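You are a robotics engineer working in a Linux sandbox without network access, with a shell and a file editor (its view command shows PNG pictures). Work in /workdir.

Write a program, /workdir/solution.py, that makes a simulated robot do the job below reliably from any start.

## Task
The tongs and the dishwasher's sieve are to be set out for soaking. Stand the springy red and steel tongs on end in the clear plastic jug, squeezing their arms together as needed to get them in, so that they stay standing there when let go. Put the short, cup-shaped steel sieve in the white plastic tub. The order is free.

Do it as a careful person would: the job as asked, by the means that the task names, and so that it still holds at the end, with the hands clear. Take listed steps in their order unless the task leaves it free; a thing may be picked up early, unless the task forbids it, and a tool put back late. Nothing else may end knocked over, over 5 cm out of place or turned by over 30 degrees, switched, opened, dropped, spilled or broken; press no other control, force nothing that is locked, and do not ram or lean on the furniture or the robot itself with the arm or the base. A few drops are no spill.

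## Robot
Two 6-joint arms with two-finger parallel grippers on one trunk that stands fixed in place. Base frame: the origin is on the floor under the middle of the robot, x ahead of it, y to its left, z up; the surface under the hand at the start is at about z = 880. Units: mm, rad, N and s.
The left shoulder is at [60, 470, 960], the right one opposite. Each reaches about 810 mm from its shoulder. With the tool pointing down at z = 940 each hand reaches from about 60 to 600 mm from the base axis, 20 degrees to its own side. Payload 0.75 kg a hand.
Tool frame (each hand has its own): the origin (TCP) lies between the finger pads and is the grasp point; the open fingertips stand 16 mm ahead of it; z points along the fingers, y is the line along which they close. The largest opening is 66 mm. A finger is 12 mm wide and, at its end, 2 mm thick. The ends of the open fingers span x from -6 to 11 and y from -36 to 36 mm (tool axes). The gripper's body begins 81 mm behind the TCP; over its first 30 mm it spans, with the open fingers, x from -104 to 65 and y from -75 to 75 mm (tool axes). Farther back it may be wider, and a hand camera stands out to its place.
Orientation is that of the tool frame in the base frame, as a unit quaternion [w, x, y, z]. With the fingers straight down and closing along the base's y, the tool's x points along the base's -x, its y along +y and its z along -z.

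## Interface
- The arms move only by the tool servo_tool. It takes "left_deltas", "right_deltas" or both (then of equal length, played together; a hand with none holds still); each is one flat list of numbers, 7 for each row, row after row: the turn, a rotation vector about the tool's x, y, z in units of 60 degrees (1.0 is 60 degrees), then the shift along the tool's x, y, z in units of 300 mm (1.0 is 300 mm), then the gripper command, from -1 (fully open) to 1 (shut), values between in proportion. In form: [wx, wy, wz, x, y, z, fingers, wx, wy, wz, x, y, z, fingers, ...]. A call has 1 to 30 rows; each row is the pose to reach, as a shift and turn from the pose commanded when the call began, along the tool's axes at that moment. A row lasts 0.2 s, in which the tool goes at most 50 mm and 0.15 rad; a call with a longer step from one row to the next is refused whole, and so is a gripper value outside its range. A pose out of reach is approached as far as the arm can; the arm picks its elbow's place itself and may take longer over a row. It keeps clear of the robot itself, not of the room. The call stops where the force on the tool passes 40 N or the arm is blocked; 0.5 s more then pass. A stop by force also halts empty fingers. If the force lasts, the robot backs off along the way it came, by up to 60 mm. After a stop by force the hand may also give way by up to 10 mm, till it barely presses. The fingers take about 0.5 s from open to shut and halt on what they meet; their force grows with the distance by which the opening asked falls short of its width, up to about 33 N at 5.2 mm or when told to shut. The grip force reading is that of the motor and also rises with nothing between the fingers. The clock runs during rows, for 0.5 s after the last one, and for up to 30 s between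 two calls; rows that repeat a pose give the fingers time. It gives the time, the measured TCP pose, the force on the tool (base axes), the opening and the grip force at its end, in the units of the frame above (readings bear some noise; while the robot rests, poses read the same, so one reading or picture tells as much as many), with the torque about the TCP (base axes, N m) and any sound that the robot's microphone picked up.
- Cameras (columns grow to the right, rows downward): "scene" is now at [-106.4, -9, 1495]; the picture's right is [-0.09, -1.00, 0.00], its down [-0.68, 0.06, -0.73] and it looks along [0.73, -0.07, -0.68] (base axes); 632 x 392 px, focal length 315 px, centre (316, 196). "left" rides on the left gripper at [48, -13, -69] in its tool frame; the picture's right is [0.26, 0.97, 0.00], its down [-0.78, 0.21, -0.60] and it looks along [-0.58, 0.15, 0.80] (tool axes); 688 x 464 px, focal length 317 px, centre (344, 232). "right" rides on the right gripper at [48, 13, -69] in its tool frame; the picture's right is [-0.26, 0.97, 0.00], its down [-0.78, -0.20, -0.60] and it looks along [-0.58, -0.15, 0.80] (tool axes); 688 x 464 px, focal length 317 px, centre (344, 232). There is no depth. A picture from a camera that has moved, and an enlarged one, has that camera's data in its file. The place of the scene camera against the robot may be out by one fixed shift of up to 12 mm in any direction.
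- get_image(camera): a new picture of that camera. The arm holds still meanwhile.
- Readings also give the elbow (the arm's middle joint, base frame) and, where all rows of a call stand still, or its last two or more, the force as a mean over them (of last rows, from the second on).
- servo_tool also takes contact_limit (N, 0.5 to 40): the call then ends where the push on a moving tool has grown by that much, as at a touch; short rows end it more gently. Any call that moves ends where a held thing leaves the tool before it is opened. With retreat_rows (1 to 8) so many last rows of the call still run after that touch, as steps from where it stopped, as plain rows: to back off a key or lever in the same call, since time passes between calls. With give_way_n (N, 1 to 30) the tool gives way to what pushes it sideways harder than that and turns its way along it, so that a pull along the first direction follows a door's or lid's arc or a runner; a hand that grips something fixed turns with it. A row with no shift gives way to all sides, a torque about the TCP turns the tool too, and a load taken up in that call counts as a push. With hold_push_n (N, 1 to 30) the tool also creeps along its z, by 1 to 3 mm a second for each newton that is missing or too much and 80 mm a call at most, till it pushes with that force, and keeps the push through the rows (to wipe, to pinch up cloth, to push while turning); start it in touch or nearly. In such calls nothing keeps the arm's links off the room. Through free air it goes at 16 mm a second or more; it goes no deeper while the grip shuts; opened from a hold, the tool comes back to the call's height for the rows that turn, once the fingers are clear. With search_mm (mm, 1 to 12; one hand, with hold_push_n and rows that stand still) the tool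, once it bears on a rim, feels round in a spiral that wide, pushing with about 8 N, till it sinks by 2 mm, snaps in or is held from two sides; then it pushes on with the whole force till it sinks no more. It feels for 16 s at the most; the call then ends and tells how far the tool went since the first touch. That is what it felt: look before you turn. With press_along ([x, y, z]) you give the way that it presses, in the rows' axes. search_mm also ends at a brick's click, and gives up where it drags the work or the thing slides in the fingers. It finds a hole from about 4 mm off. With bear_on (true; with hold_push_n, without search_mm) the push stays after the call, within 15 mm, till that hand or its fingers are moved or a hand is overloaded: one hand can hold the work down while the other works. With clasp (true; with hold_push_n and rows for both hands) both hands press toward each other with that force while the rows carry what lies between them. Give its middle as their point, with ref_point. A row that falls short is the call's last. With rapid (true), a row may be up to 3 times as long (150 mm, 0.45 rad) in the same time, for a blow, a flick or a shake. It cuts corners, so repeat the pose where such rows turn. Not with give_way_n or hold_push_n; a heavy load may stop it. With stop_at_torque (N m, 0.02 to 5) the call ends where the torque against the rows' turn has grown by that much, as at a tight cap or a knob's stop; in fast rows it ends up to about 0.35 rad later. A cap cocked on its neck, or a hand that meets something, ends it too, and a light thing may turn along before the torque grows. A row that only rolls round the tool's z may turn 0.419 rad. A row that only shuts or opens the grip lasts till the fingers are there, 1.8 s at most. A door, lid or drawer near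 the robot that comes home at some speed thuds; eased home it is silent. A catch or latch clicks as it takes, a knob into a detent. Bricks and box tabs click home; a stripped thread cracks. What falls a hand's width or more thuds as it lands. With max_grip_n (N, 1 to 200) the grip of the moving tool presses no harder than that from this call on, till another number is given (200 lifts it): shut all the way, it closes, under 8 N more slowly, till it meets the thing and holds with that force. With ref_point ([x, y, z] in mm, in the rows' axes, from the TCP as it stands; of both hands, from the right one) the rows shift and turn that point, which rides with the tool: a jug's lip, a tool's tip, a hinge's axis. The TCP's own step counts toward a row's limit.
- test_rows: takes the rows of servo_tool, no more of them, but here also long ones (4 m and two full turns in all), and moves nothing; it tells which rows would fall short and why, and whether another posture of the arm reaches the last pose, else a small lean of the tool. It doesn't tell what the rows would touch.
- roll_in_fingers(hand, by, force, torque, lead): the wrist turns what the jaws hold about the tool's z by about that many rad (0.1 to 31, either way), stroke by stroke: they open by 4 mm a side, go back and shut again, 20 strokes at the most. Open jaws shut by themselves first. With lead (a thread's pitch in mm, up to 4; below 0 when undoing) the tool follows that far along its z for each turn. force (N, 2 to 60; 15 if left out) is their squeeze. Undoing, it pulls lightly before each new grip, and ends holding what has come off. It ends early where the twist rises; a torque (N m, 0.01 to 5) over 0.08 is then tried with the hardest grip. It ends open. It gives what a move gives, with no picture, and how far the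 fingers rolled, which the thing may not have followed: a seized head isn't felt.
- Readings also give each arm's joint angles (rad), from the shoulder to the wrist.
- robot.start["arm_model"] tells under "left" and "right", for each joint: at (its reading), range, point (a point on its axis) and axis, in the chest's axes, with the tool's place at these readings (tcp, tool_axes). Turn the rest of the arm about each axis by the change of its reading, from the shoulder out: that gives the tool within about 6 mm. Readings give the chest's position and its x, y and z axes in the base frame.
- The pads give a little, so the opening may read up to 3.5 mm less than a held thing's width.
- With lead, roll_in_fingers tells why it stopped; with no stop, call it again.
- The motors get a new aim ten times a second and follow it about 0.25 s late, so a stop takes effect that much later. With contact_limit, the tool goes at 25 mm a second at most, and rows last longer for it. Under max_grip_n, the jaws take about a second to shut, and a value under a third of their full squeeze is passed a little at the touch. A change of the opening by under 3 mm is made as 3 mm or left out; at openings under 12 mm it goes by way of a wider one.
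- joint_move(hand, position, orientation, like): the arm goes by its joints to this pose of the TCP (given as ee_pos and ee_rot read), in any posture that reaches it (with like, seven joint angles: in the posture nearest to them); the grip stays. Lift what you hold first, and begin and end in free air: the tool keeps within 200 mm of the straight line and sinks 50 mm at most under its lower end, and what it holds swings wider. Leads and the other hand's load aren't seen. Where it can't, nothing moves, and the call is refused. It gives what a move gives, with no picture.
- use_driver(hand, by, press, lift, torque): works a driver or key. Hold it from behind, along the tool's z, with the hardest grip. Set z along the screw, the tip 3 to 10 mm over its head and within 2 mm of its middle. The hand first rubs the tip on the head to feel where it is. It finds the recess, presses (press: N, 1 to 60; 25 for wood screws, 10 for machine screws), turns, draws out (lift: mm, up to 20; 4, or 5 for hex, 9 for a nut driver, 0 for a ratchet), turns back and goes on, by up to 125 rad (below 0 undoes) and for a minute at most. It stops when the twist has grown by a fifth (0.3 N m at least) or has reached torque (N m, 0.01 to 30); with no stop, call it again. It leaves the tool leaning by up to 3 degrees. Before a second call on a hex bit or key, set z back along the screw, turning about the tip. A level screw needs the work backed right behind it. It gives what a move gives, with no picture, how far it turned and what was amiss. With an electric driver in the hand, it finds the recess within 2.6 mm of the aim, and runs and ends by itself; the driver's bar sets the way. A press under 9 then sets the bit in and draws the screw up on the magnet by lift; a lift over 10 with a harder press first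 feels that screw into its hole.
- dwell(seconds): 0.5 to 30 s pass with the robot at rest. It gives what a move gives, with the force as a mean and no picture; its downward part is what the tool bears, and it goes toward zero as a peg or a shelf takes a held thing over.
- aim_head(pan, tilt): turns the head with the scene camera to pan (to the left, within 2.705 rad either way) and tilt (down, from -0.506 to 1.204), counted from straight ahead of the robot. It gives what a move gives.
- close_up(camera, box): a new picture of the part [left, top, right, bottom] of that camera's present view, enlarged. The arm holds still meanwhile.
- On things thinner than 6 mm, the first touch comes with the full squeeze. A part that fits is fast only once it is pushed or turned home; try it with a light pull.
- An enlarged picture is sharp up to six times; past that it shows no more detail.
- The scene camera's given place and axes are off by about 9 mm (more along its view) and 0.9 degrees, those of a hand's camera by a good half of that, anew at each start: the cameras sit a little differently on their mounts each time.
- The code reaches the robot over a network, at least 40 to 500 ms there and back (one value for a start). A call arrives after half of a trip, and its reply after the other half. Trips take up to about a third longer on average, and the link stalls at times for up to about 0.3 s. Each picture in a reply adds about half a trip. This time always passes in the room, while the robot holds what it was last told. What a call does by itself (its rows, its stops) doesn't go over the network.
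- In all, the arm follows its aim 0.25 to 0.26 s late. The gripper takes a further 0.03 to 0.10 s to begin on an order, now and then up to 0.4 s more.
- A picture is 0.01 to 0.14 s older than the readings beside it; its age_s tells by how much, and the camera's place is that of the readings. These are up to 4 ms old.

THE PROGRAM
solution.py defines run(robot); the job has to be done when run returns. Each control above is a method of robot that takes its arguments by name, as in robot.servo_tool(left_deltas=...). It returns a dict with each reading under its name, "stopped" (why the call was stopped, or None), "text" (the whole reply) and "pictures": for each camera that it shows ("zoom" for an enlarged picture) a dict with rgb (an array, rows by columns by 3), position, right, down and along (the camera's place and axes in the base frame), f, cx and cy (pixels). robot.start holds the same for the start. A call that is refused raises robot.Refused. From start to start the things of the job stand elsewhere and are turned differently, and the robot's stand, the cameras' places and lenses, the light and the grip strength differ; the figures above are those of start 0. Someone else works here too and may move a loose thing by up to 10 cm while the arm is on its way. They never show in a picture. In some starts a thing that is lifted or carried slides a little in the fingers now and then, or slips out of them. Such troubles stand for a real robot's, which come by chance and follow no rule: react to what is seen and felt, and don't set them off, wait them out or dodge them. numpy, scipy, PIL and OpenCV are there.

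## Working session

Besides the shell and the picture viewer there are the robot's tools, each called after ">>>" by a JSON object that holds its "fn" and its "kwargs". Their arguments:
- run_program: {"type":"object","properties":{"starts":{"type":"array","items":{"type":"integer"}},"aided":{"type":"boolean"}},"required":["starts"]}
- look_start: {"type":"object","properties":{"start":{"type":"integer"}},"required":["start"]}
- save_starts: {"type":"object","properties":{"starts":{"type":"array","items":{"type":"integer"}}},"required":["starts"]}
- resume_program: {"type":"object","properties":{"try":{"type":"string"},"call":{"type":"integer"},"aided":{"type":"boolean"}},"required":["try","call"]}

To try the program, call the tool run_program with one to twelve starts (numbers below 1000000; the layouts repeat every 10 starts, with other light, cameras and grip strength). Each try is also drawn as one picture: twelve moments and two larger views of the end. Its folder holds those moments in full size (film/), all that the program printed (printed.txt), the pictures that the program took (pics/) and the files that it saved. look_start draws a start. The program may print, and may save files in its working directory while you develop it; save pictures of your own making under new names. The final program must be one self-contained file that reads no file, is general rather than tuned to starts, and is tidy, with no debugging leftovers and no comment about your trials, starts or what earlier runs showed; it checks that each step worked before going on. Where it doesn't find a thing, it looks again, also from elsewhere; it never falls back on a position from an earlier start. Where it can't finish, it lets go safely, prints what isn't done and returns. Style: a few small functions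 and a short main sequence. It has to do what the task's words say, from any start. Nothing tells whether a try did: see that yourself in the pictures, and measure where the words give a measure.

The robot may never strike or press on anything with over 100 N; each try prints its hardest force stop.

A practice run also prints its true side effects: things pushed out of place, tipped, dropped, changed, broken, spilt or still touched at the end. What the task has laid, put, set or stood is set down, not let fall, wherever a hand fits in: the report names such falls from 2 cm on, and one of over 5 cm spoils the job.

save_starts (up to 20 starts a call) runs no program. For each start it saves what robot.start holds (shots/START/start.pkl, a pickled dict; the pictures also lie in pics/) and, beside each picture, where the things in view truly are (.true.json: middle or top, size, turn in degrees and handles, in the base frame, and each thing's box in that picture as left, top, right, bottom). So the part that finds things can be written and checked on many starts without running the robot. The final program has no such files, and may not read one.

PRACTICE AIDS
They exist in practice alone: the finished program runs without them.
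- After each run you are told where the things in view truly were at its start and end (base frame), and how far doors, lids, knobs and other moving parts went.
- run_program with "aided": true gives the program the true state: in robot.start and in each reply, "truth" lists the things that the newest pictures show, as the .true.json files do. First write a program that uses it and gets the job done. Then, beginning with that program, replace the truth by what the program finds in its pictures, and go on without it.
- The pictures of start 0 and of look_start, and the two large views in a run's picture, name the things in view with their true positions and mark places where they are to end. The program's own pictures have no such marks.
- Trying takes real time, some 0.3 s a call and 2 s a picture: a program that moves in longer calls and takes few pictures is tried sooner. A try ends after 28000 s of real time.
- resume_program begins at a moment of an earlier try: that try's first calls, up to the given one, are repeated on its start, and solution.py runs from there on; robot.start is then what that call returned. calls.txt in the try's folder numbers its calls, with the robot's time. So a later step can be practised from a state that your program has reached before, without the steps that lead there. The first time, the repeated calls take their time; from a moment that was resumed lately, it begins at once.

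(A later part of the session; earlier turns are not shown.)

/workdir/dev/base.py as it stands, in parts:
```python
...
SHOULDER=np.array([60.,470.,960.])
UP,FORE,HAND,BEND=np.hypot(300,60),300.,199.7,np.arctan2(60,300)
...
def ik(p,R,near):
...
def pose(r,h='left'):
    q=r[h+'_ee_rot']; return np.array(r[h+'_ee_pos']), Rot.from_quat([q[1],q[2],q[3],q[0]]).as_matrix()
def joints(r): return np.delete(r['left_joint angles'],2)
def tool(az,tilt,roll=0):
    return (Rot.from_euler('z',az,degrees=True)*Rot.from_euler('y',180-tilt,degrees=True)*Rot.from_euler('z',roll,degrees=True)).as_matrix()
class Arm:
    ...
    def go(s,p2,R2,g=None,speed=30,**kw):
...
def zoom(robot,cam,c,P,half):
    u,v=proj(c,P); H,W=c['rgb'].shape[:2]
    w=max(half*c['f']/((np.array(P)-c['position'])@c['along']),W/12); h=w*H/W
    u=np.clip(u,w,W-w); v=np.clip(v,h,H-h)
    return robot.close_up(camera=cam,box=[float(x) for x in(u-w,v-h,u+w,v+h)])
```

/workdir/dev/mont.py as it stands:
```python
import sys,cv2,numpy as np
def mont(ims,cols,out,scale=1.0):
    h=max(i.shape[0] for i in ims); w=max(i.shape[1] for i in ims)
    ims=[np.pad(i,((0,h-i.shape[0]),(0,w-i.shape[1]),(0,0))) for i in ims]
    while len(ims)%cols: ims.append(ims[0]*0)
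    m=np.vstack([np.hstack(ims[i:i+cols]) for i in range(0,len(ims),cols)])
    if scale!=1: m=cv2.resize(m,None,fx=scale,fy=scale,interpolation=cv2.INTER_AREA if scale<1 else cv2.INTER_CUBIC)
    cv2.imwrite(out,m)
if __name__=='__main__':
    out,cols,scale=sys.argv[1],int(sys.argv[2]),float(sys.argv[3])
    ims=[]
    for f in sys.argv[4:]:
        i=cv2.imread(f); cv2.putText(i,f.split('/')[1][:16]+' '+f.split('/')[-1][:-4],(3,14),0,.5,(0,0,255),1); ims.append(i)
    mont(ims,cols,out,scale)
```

```bash
cd /workdir; ls runs/004_start0; python3 - <<'EOF'
import sys; sys.path.insert(0,'dev')
from base import *
np.set_printoptions(precision=1,suppress=True,linewidth=200)
for s in (0,1):
    L=pickle.load(open(f'runs/004_start{s}/log.pkl','rb'))
    prev=None
    for i,l in enumerate(L):
        q=joints(l['r']); qc=ik(l['p'],l['R'],q)
        if prev is not None and (s==0 or i<14 or 43<i<68): print(i,'dq',(qc-prev)*1e3,'err',(q-qc)*1e3,'p',pose(l['r'])[0]-l['p'],l['r']['left_force'],l['r']['stopped'] or '')
        prev=qc
EOF
python3 dev/mont.py dev/a.png 2 1 runs/004_start0/pics/*_zoom.png
```

```text
calls.txt
film
film.png
log.pkl
pics
printed.txt
solution.py
1 dq [ -246.8   132.1   266.8   797.2  -612.7 -1962.9] err [  2.7  -7.8   8.7 -16.2   0.3  16.8] p [-3.4  1.1 -1.4] [-16.1, 5.8, -5.1] 
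2 dq [-26.6  24.6 -15.5  16.6  13.  -31.7] err [  5.3  -8.4  12.2 -14.8  -2.7  13.5] p [-3.9  1.  -2. ] [-15.3, 4.6, -5.2] 
3 dq [ 20.6 -24.8  33.6  -3.2 -20.9   9.5] err [-3.2 16.4 -7.4 -9.6 10.2  7. ] p [ 1.8  0.8 -7.1] [11.0, -4.9, 4.0] 
4 dq [ 114.5  141.9 -482.  -335.9   58.5 1332.5] err [-3.7 -1.5  4.6  3.3  8.7 -4.5] p [-0.8  2.1 -2.6] [-17.0, 10.3, -10.7] 
5 dq [-19.8  -6.3  13.   18.8   3.3 -25.2] err [ 2.1  6.8 -9.4 -5.5  9.5  6.7] p [-0.2 -0.9 -0.9] [-2.0, -1.2, 0.1] 
6 dq [ -1.5  56.4 -96.7 -12.4  36.1  22.1] err [ 1.6  0.5  3.3  2.   8.3 -1.4] p [-2.3 -0.9 -2.7] [-19.8, 9.9, -11.7] 
7 dq [  289.5  -173.8    89.1 -1058.9   302.   1137. ] err [-2.  21.3 12.3  6.9 -2.7 -3.3] p [  3.2  -3.2 -15.9] [-2.9, 4.9, -8.4] 
8 dq [ 17.3 -19.7  32.2 -11.6  -1.6  21.6] err [-3.3 33.9 -1.   4.5  0.9 -2.9] p [  5.7  -4.5 -17.4] [15.8, -14.9, 10.5] 
9 dq [-10.7  10.9 -25.3   8.2   6.5 -17.1] err [ 3.5 23.  10.3 -0.8  3.4  2.2] p [  1.9  -4.2 -15.5] [-3.2, 3.0, -9.7] 
10 dq [-503.1 -280.9  348.9  923.7 -123.1 -597.3] err [  0.5  37.  -20.6 -11.5  10.5   8.4] p [  8.   -1.  -10.1] [14.5, -6.6, 7.9] 
11 dq [-27.4  31.2 -42.7  15.7  20.2 -22.5] err [-1.1  5.8 -2.8 -4.3 15.3  7.9] p [-0.9  1.2 -3.2] [-10.4, 1.9, -10.7] 
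12 dq [-32.1  -2.4 -51.7  12.5  61.7  -9.4] err [-1.   8.2 -3.1 -4.8 12.6  8.3] p [ 0.3  1.1 -4.1] [-10.0, 1.6, -11.9] 
13 dq [  55.9 -311.1  537.4  274.4 -321.   264. ] err [-18.   24.3 -17.5  -0.1  26.5 -12.8] p [ 5.4  3.7 -5. ] [12.7, -2.0, 7.1] 
14 dq [ -0.1 -34.1  16.2  -8.1  14.3  13.5] err [-14.9  26.4 -17.7   8.   14.3 -12.3] p [ 6.8  2.  -3.3] [12.8, -2.8, 5.5] 
15 dq [ 30.3  25.1  -2.6 -11.1 -36.1  13.4] err [-15.2  -0.7 -11.1   7.1  25.4 -10.7] p [-0.5  3.8  3. ] [0.5, 2.3, 3.2] 
16 dq [ 420.8  544.5 -508.4 -776.6  181.9 -210.9] err [ 0.  -9.2 10.2  3.7  4.5  3.2] p [-3.2  1.9 -0.6] [-11.9, 12.3, -8.0] 
17 dq [-39.7   9.9 -30.5  24.4  15.4 -47.3] err [ 8.7 -5.1  6.7 -4.7  5.1  5.5] p [-4.5 -0.9 -0.8] [-13.2, 10.4, -8.6] 
18 dq [ 27.9 -47.   45.4 -16.1   5.   30.8] err [  1.8  36.9 -10.7   2.4   3.1  -2.3] p [  3.7  -4.3 -15.3] [15.7, -12.5, 5.0] 
19 dq [ -441.8  -314.2   333.7   492.2  -183.2 -1450.1] err [ -0.4  30.2 -17.4  -4.8  13.3   5.8] p [ 4.8 -1.5 -8.1] [14.5, -4.9, 5.1] 
20 dq [-18.9 -23.4  22.2  14.1   7.9 -21.6] err [  3.5  27.6 -10.6  -4.9   5.5   4.4] p [ 4.5 -1.8 -8.2] [13.5, -5.5, 5.2] 
21 dq [-18.5  48.5 -32.5  18.5  -7.9 -29.1] err [ 1.  -7.   7.  -4.3 13.4  4.5] p [-4.5  1.3 -1.1] [-11.9, 2.5, -6.9] 
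22 dq [ 350.3  274.3 -562.9 -603.1  604.2 1625.6] err [-6.3 -2.3  0.8  7.8  6.2 -9.1] p [-1.2  2.5  0.6] [-14.3, 11.1, -13.1] 
23 dq [-20.9 -50.4  74.    7.4 -27.2 -14.6] err [  2.6  32.1 -12.2  -1.6  16.4   2.5] p [  3.2  -3.3 -11.1] [14.5, -12.5, 10.9] 
24 dq [-10.7  39.8 -31.3   3.8 -10.4  -8.4] err [ 3.3 -3.6  1.1 -2.4 17.8  1.9] p [-4.6  1.4 -0.2] [-14.6, 8.1, -10.4] 
25 dq [  11.1 -377.6  414.4  -49.5 -294.4  954.5] err [ -7.8  29.9 -20.3  14.1  15.2 -15.6] p [ 4.6 -1.9 -6.1] [11.6, -7.7, 10.2] 
26 dq [-33.   -3.9   8.2  20.6 -11.6 -32.4] err [  0.2  28.9 -17.4   5.4  16.8  -5.2] p [ 3.6 -3.1 -5.9] [11.0, -8.6, 10.0] 
27 dq [ -5.6 -43.2  73.9   0.6 -31.2   1.8] err [ -2.2  26.1 -18.3   8.8  16.   -9. ] p [ 3.7 -2.3 -4.8] [10.0, -8.1, 8.7] 
28 dq [-245.6   68.1   88.4  928.4  -21.3 -929.4] err [ -4.6  -7.  -12.7  -6.6  11.3   5.4] p [-1.   2.6  5.3] [-1.7, -0.2, 3.1] 
29 dq [ -4.8  -2.1 -16.6  -3.5  17.4   9.2] err [-5.8 -1.   1.9 -0.  13.  -3.8] p [-1.9  1.9 -1.7] [-10.1, 1.0, -8.0] 
30 dq [-33.2 -27.4   6.1   8.2  37.6 -12.5] err [ 0.4 26.4 -4.2 -3.2  7.3  3.7] p [ 3.9 -0.8 -9.2] [8.0, -3.4, 1.3] 
31 dq [ 403.6  414.6 -717.5 -773.4  274.3  681. ] err [-9.2 -1.2 -1.8 13.2  9.  -9.3] p [-0.7  2.8 -0.2] [-12.8, 10.5, -14.2] 
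32 dq [ 14.5  -6.6  49.9  -7.8 -42.3  16.7] err [ -6.8  10.4 -20.7   7.   21.3  -5.9] p [0.7 1.6 0.7] [4.7, -3.6, 8.6] 
33 dq [  5.8   5.7  21.5  -3.3 -26.7   7.6] err [ -5.6   4.7 -23.2   5.3  22.   -6.6] p [-0.6  2.1  4.3] [2.6, 0.3, 7.8] 
34 dq [  94.6   -1.8  268.8 -387.8 -394.1 -963.3] err [-0.1 13.5 -7.   3.1 11.1  6.7] p [ 0.7 -0.5 -5. ] [7.3, -6.7, 6.7] 
35 dq [-36.    3.4  58.6   4.6 -71.6  -5.5] err [  3.9  10.1 -11.6   0.5  17.6   3.1] p [-0.9 -1.8 -1.7] [5.6, -6.3, 7.2] 
36 dq [-21.3  19.3 -37.3  20.9   6.9 -33.9] err [ 5.2 -7.2  9.7 -1.4  5.8  4.1] p [-3.9  0.8 -0.7] [-12.3, 10.3, -7.6] 
37 dq [-109.3  172.1 -393.7  541.9  -30.1 1218.7] err [-1.5  2.7 -4.6  3.7 21.8 -9.6] p [-2.3  1.  -2.8] [-16.9, 11.1, -9.6] 
38 dq [ -7.7 -46.3  77.6  10.7 -30.3 -14. ] err [  1.2  47.  -25.2   5.   24.2   0.3] p [  5.5  -5.8 -20.6] [20.7, -15.3, 10.9] 
39 dq [ 11.8  14.9  -8.3 -11.8  -7.8  14.2] err [ -5.6  30.  -14.9   9.8  25.   -6.9] p [  4.1  -1.  -15.6] [5.9, -2.6, 1.5] 
40 dq [ -198.6  -560.7   835.2   156.4    43.8 -1312.9] err [ -4.   28.7 -12.1  10.4   4.2  -5. ] p [ 4.8 -2.3 -6.5] [12.3, -6.9, 3.0] 
41 dq [  1.7  16.5  -1.4   1.9 -15.1  -2.8] err [-7.7 10.2 -7.7  8.6 12.3 -9.3] p [ 1.   0.8 -2.1] [6.4, -4.9, 5.7] 
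42 dq [-45.1 -24.3  24.1  31.3  12.3 -55.5] err [ -3.6  26.4 -13.8   3.3   7.   -1.7] p [ 4.1 -1.  -5.6] [13.2, -6.4, 2.6] 
43 dq [ 291.2  418.1 -659.9 -284.6  660.6  438.3] err [ -7.8  -0.7   4.1   4.9   4.4 -11.1] p [-0.4  2.6 -0.3] [-13.0, 10.5, -10.7] 
44 dq [  0.    1.9 -12.7  -0.   10.8   0.1] err [-3.8  0.4  0.8 -0.1  7.6 -9.1] p [-0.4  2.2 -0.6] [-13.6, 11.3, -10.1] 
45 dq [  0.    2.  -12.9   0.   10.9   0.1] err [-3.8 -1.6  2.8 -0.1  6.7 -9.2] p [-0.7  2.6 -0.7] [-12.3, 11.8, -10.2] 
46 dq [  0.    2.2 -13.1   0.   11.    0.1] err [-3.8  0.2  0.9 -0.1  7.8 -9.2] p [-0.8  2.6 -0.2] [-13.1, 11.7, -11.1] 
47 dq [  0.    2.3 -13.3   0.   11.    0.1] err [-3.8 -1.1  0.2 -0.1  9.7 -8.3] p [-0.8  2.6  0.1] [-13.3, 10.9, -10.4] 
48 dq [  0.    2.5 -13.6   0.   11.1   0.1] err [-1.8 -1.5  2.8 -0.1  6.6 -8.3] p [-1.3  2.5 -0.3] [-13.0, 11.2, -11.5] 
49 dq [  0.    2.6 -13.8   0.   11.2   0.1] err [-0.8 -2.1 -2.4 -2.1 11.4 -6.4] p [-1.9  1.9  0.7] [-13.7, 12.2, -11.2] 
50 dq [  0.    2.8 -14.1   0.   11.3   0.1] err [-0.8 -1.9 -2.4 -2.1 11.1 -6.5] p [-1.6  1.7  1.1] [-13.9, 10.9, -11.6] 
51 dq [  0.    2.9 -14.3   0.   11.4   0.1] err [-0.8 -2.8 -0.  -2.1  9.7 -6.5] p [-2.1  1.9  0.8] [-13.0, 12.2, -13.0] 
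52 dq [  0.    3.1 -14.6   0.   11.5   0.1] err [-0.8 -0.9 -3.5 -2.1 10.2 -6.6] p [-1.8  1.7  1.2] [-14.3, 11.5, -12.3] 
53 dq [  0.    3.2 -14.9   0.   11.6   0.1] err [-0.8 -2.1 -1.6 -2.1 10.6 -6.6] p [-1.8  1.6  1.1] [-14.3, 10.3, -13.1] 
54 dq [  0.    3.4 -15.2   0.   11.7   0.1] err [-0.8 -0.5 -0.4 -2.1  7.9 -6.7] p [-1.6  1.5  0.2] [-12.1, 11.1, -11.6] 
55 dq [  0.    3.6 -15.5   0.   11.9   0.1] err [-0.8 -0.2 -3.  -2.1 10.  -6.8] p [-1.5  1.4  0.2] [-14.2, 11.0, -12.3] 
56 dq [  0.   -3.6  15.5  -0.  -11.9  -0.1] err [ -0.8   3.5 -14.4  -2.1  16.9  -6.7] p [-1.2  0.9  2.2] [4.7, -4.3, 7.8] 
57 dq [  0.   -3.4  15.2  -0.  -11.7  -0.1] err [ -0.8   8.9 -21.6  -2.1  21.6  -6.6] p [-0.6  0.6  3.1] [3.6, -3.1, 8.9] 
58 dq [  0.   -3.2  14.9  -0.  -11.6  -0.1] err [ -0.8  12.1 -22.5  -2.1  21.2  -6.6] p [0.1 0.1 1.7] [4.7, -5.1, 8.6] 
59 dq [  0.   -3.1  14.6  -0.  -11.5  -0.1] err [ -0.8  13.2 -18.   -2.1  18.7  -6.5] p [ 0.1  0.  -0.8] [7.7, -5.5, 9.9] 
60 dq [  0.   -2.9  14.3  -0.  -11.4  -0.1] err [ -0.8  16.1 -18.4  -2.1  19.1  -6.5] p [ 0.7 -0.5 -2. ] [8.3, -5.8, 8.4] 
61 dq [  0.   -2.8  14.1  -0.  -11.3  -0.1] err [ -0.8  18.9 -19.4  -2.1  18.4  -6.4] p [ 1.3 -0.7 -2.3] [8.4, -6.0, 8.7] 
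62 dq [  0.   -2.6  13.8  -0.  -11.2  -0.1] err [ -0.8  21.5 -21.2  -2.1  19.6  -6.3] p [ 1.7 -1.3 -2.8] [8.6, -6.5, 8.3] 
63 dq [  0.   -2.5  13.6  -0.  -11.1  -0.1] err [ -0.8  23.9 -18.8  -2.1  19.7  -6.3] p [ 1.5 -0.8 -4.5] [11.1, -8.0, 9.7] 
64 dq [  0.   -2.3  13.3  -0.  -11.   -0.1] err [ -0.8  26.2 -15.1  -2.1  16.8  -6.2] p [ 2.  -1.1 -6.4] [11.5, -10.2, 8.4] 
65 dq [  0.   -2.2  13.1  -0.  -11.   -0.1] err [ -0.8  26.4 -18.2  -2.1  18.7  -6.2] p [ 1.9 -1.2 -6.7] [13.4, -9.6, 8.9] 
66 dq [  0.   -2.   12.9  -0.  -10.9  -0.1] err [ -0.8  28.4 -17.2  -2.1  17.6  -6.1] p [ 2.5 -1.5 -7.4] [13.0, -9.6, 8.3] 
67 dq [  0.   -1.9  12.7   0.  -10.8  -0.1] err [ -0.8  30.3 -16.9  -2.1  16.4  -6.1] p [ 2.6 -1.5 -7.8] [13.3, -10.0, 8.7] 
68 dq [  158.8   631.3 -1062.5    -5.1   605.7  -714.2] err [ -7.6 -29.9  57.6   2.  -27.3  10.2] p [1.3 3.7 0.9] [-6.2, 7.3, -2.7] 
69 dq [   0.     0.     0.    -0.     0.  1570.8] err [ -1.6 -33.9 120.6   2.  -57.3   5.4] p [  1.7  -0.2 -13.4] [10.8, -12.6, 5.9] 
70 dq [ -302.4  -653.   1415.7  1059.7 -1131.8 -2279.2] err [ -0.3 -20.   11.9 -10.7 -17.5  11.6] p [-0.7  2.9  3.7] [-0.9, -2.4, 5.0] 
71 dq [   -0.     -0.      0.      0.      0.  -1570.8] err [ -1.3 -14.   13.9  -1.7 -10.5   4.4] p [-1.4  2.7  1.3] [1.8, -1.9, 5.8] 
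1 dq [ -246.8   132.1   266.8   797.2  -612.7 -1962.9] err [ 1.7 -9.8 10.7 -9.2  0.3  7.8] p [-3.2  1.7 -0.6] [-15.5, 5.0, -4.2] 
2 dq [-26.6  24.6 -15.5  16.6  13.  -31.7] err [-1.7 -8.4 10.2 -7.8  4.3  4.5] p [-3.3  2.5 -1. ] [-13.8, 4.8, -5.4] 
3 dq [ 20.6 -24.8  33.6  -3.2 -20.9   9.5] err [ -8.2  18.4 -12.4  -4.6  17.2  -2. ] p [ 2.7  1.9 -6.2] [10.8, -3.5, 3.5] 
4 dq [ 114.5  141.9 -482.  -335.9   58.5 1332.5] err [-5.7  1.5 -5.4 -0.7 15.7 -0.5] p [-0.   2.9 -0.4] [-15.3, 10.1, -10.1] 
5 dq [-19.8  -6.3  13.   18.8   3.3 -25.2] err [  2.1   7.8 -15.4  -3.5  12.5   8.7] p [-0.2 -1.1 -0.6] [6.8, -4.1, 5.1] 
6 dq [ -1.5  56.4 -96.7 -12.4  36.1  22.1] err [-0.4 -6.5  8.3  4.   9.3 -1.4] p [-3.2  1.2 -0.7] [-17.9, 8.3, -10.4] 
7 dq [  289.5  -173.8    89.1 -1058.9   302.   1137. ] err [ -4.   22.3  -5.7  14.9   4.3 -17.3] p [  3.   -3.2 -11.3] [-2.3, 3.8, -8.2] 
8 dq [ 17.3 -19.7  32.2 -11.6  -1.6  21.6] err [ -5.3  36.9 -20.   11.5  10.9 -15.9] p [  5.6  -4.6 -13.3] [15.4, -14.9, 10.2] 
9 dq [-10.7  10.9 -25.3   8.2   6.5 -17.1] err [ 0.5 24.  -3.7  5.2  6.4 -7.8] p [  2.7  -4.4 -12.6] [-2.1, 2.3, -10.1] 
10 dq [-503.1 -280.9  348.9  923.7 -123.1 -597.3] err [ -1.5  31.  -15.6  -6.5   9.5   1.4] p [ 6.9 -0.5 -9. ] [14.4, -5.7, 7.3] 
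11 dq [-27.4  31.2 -42.7  15.7  20.2 -22.5] err [-3.1 -1.2  2.2 -1.3  8.3 -1.1] p [-1.4  1.6 -1.4] [-12.6, 2.3, -10.6] 
12 dq [-32.1  -2.4 -51.7  12.5  61.7  -9.4] err [-3.   1.2  1.9  0.2  7.6 -0.7] p [-0.8  1.  -2.8] [-10.0, 0.7, -10.9] 
13 dq [  55.9 -311.1  537.4  274.4 -321.   264. ] err [-15.   20.3 -11.5   1.9  21.5 -10.8] p [ 4.2  3.  -4.9] [11.5, -1.2, 6.5] 
44 dq [  0.    1.9 -12.7  -0.   10.8   0.1] err [-3.8 -4.6 -1.2  4.9  9.6 -6.1] p [-1.6  2.4  2.4] [-12.2, 10.2, -9.4] 
45 dq [  0.    2.  -12.9   0.   10.9   0.1] err [-1.8 -3.6 -2.2  4.9  6.7 -2.2] p [-1.5  1.7  1.9] [-11.8, 10.2, -10.6] 
46 dq [  0.    2.2 -13.1   0.   11.    0.1] err [-1.8 -5.8  1.9  3.9  6.8 -2.2] p [-1.9  1.7  1. ] [-11.7, 10.0, -9.9] 
47 dq [  0.    2.3 -13.3   0.   11.    0.1] err [-1.8 -4.1 -1.8  3.9  7.7 -2.3] p [-1.9  1.6  2. ] [-13.5, 9.9, -11.4] 
48 dq [  0.    2.5 -13.6   0.   11.1   0.1] err [-1.8 -6.5  4.8  3.9  5.6 -2.3] p [-2.2  1.8  1. ] [-12.3, 9.4, -11.2] 
49 dq [  0.    2.6 -13.8   0.   11.2   0.1] err [-1.8 -6.1  2.6  3.9  6.4 -2.4] p [-2.4  1.9  1.7] [-12.0, 10.7, -11.6] 
50 dq [  0.    2.8 -14.1   0.   11.3   0.1] err [-1.8 -2.9 -0.4  3.9  7.1 -2.5] p [-1.8  1.6  1.5] [-12.3, 10.2, -10.8] 
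51 dq [  0.    2.9 -14.3   0.   11.4   0.1] err [-1.8 -4.8  3.   3.9  4.7 -2.5] p [-1.8  1.6  1. ] [-13.2, 10.1, -11.6] 
52 dq [  0.    3.1 -14.6   0.   11.5   0.1] err [-1.8 -3.9  0.5  3.9  7.2 -2.6] p [-1.7  1.6  1.6] [-12.7, 10.2, -11.2] 
53 dq [  0.    3.2 -14.9   0.   11.6   0.1] err [-1.8 -7.1  4.4  3.9  4.6 -2.6] p [-2.5  1.8  1.3] [-12.2, 9.9, -11.4] 
54 dq [  0.    3.4 -15.2   0.   11.7   0.1] err [-1.8 -5.5  0.6  3.9  5.9 -2.7] p [-2.1  1.6  1.8] [-13.5, 10.1, -12.7] 
55 dq [  0.    3.6 -15.5   0.   11.9   0.1] err [-1.8 -5.2  1.   3.9  8.  -2.8] p [-2.2  2.   1.9] [-13.0, 9.9, -11.8] 
56 dq [  0.   -3.6  15.5  -0.  -11.9  -0.1] err [-1.8 -0.5 -9.4  3.9 12.9 -2.7] p [-1.6  1.6  2.9] [3.8, -3.5, 7.4] 
57 dq [  0.   -3.4  15.2  -0.  -11.7  -0.1] err [ -1.8   2.9 -10.6   3.9  14.6  -2.6] p [-0.9  1.1  1.9] [5.7, -4.5, 8.7] 
58 dq [  0.   -3.2  14.9  -0.  -11.6  -0.1] err [ -1.8   6.1 -13.5   3.9  16.2  -2.6] p [-0.6  0.8  1.3] [6.7, -4.6, 7.5] 
59 dq [  0.   -3.1  14.6  -0.  -11.5  -0.1] err [ -1.8   9.2 -11.    3.9  13.7  -2.5] p [ 0.   0.3 -1.3] [8.4, -7.2, 8.5] 
60 dq [  0.   -2.9  14.3  -0.  -11.4  -0.1] err [ -1.8  12.1 -11.4   3.9  14.1  -2.5] p [ 0.2  0.2 -2.3] [9.3, -8.3, 8.1] 
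61 dq [  0.   -2.8  14.1  -0.  -11.3  -0.1] err [ -1.8  14.9 -11.4   3.9  13.4  -2.4] p [ 0.6 -0.2 -3.3] [9.6, -8.1, 8.7] 
62 dq [  0.   -2.6  13.8  -0.  -11.2  -0.1] err [ -1.8  17.5 -11.2   3.9  13.6  -2.3] p [ 1.1 -0.4 -4.3] [11.6, -8.3, 8.5] 
63 dq [  0.   -2.5  13.6  -0.  -11.1  -0.1] err [-1.8 19.9 -6.8  3.9 10.7 -2.3] p [ 1.2 -0.5 -6.5] [11.9, -8.9, 9.2] 
64 dq [  0.   -2.3  13.3  -0.  -11.   -0.1] err [-1.8 22.2 -6.1  3.9 11.8 -2.2] p [ 1.2 -0.4 -8.1] [13.4, -10.8, 8.9] 
65 dq [  0.   -2.2  13.1  -0.  -11.   -0.1] err [ -1.8  23.4 -12.2   3.9  13.7  -2.2] p [ 2.  -0.9 -6. ] [12.5, -10.0, 8.5] 
66 dq [  0.   -2.   12.9  -0.  -10.9  -0.1] err [ -3.8  25.4 -15.2   3.9  16.6  -2.1] p [ 1.9 -0.9 -6. ] [13.5, -11.4, 9.4] 
67 dq [  0.   -1.9  12.7   0.  -10.8  -0.1] err [ -3.8  27.3 -11.9   3.9  14.4  -2.1] p [ 1.9 -0.8 -7.9] [13.7, -11.1, 7.8] 
```

View /workdir/dev/a.png

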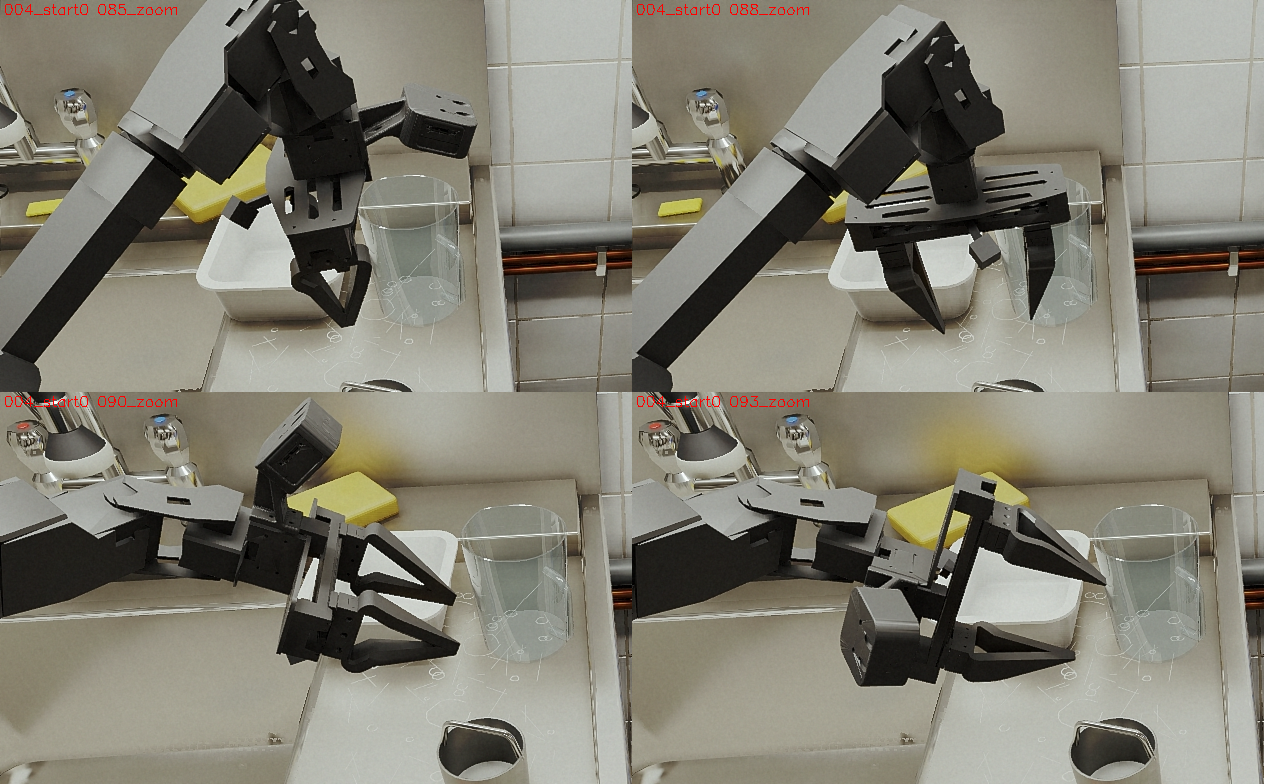

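```bash
cd /workdir; cat dev/base.py > solution.py; cat >> solution.py <<'EOF'
def run(robot):
    a=Arm(robot); shots=[]
    a.go([300,420,1150],tool(0,0))
    h=robot.aim_head(pan=0.17,tilt=0.76)
    r=robot.get_image(camera='scene'); c=r['pictures']['scene']
    T={t['name']:t for t in r['truth']}
    def keep(tag,r):
        k=list(r['pictures'])[0]
        shots.append(dict(tag=tag,pic=r['pictures'][k],r={k:v for k,v in r.items() if k!='pictures'}))
    keep('full',r)
    keep('over',zoom(robot,'scene',c,[520,100,910],440))
    for n in ['serving tongs','dosing jug','tank sieve','food tub']:
        keep(n,zoom(robot,'scene',c,T[n]['centre'],160))
    def az(p): return np.degrees(np.arctan2(p[1]-470,p[0]-60))
    def look(tag,P,dist,azo,tilt,roll):
        P=np.array(P,float); R=tool(az(P)+azo,tilt,roll)
        view=R@np.array([-.42,.13,.9]); view/=np.linalg.norm(view)
        p=P-view*dist-R@[48,-13,-69]
        p[2]=max(p[2],1060)
        w=p-R[:,2]*HAND-SHOULDER
        if np.linalg.norm(w)>590: p-=w*(1-590/np.linalg.norm(w))
        a.go(p,R); keep(tag,robot.get_image(camera='left'))
    look('h_tongs',T['serving tongs']['centre'],300,-30,10,0)
    look('h_sieve',T['tank sieve']['centre'],280,0,15,0)
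    look('h_tub',T['food tub']['centre'],330,0,30,0)
    look('h_jug',T['dosing jug']['centre'],300,0,30,0)
    look('h_tub2',T['food tub']['centre'],300,0,55,90)
    look('h_tub3',T['food tub']['centre'],280,0,65,165)
    look('h_jug2',T['dosing jug']['centre'],280,0,65,165)
    pickle.dump(shots,open('shots.pkl','wb'))
    R=tool(-30,60,0)
    a.go([500,250,1100],tool(-30,60,90)); a.go([500,250,1100],R)
    for D in (590,596,600,603,605):
        u=np.array([.85,-.45,.27]); u/=np.linalg.norm(u)
        p=SHOULDER+u*D+R[:,2]*HAND
        print(D,robot.test_rows(left_deltas=[0,0,0]+[float(v) for v in R.T@(p-a.p)/300]+[-1])['text'][:300])
EOF
```

```text
(no output)
```

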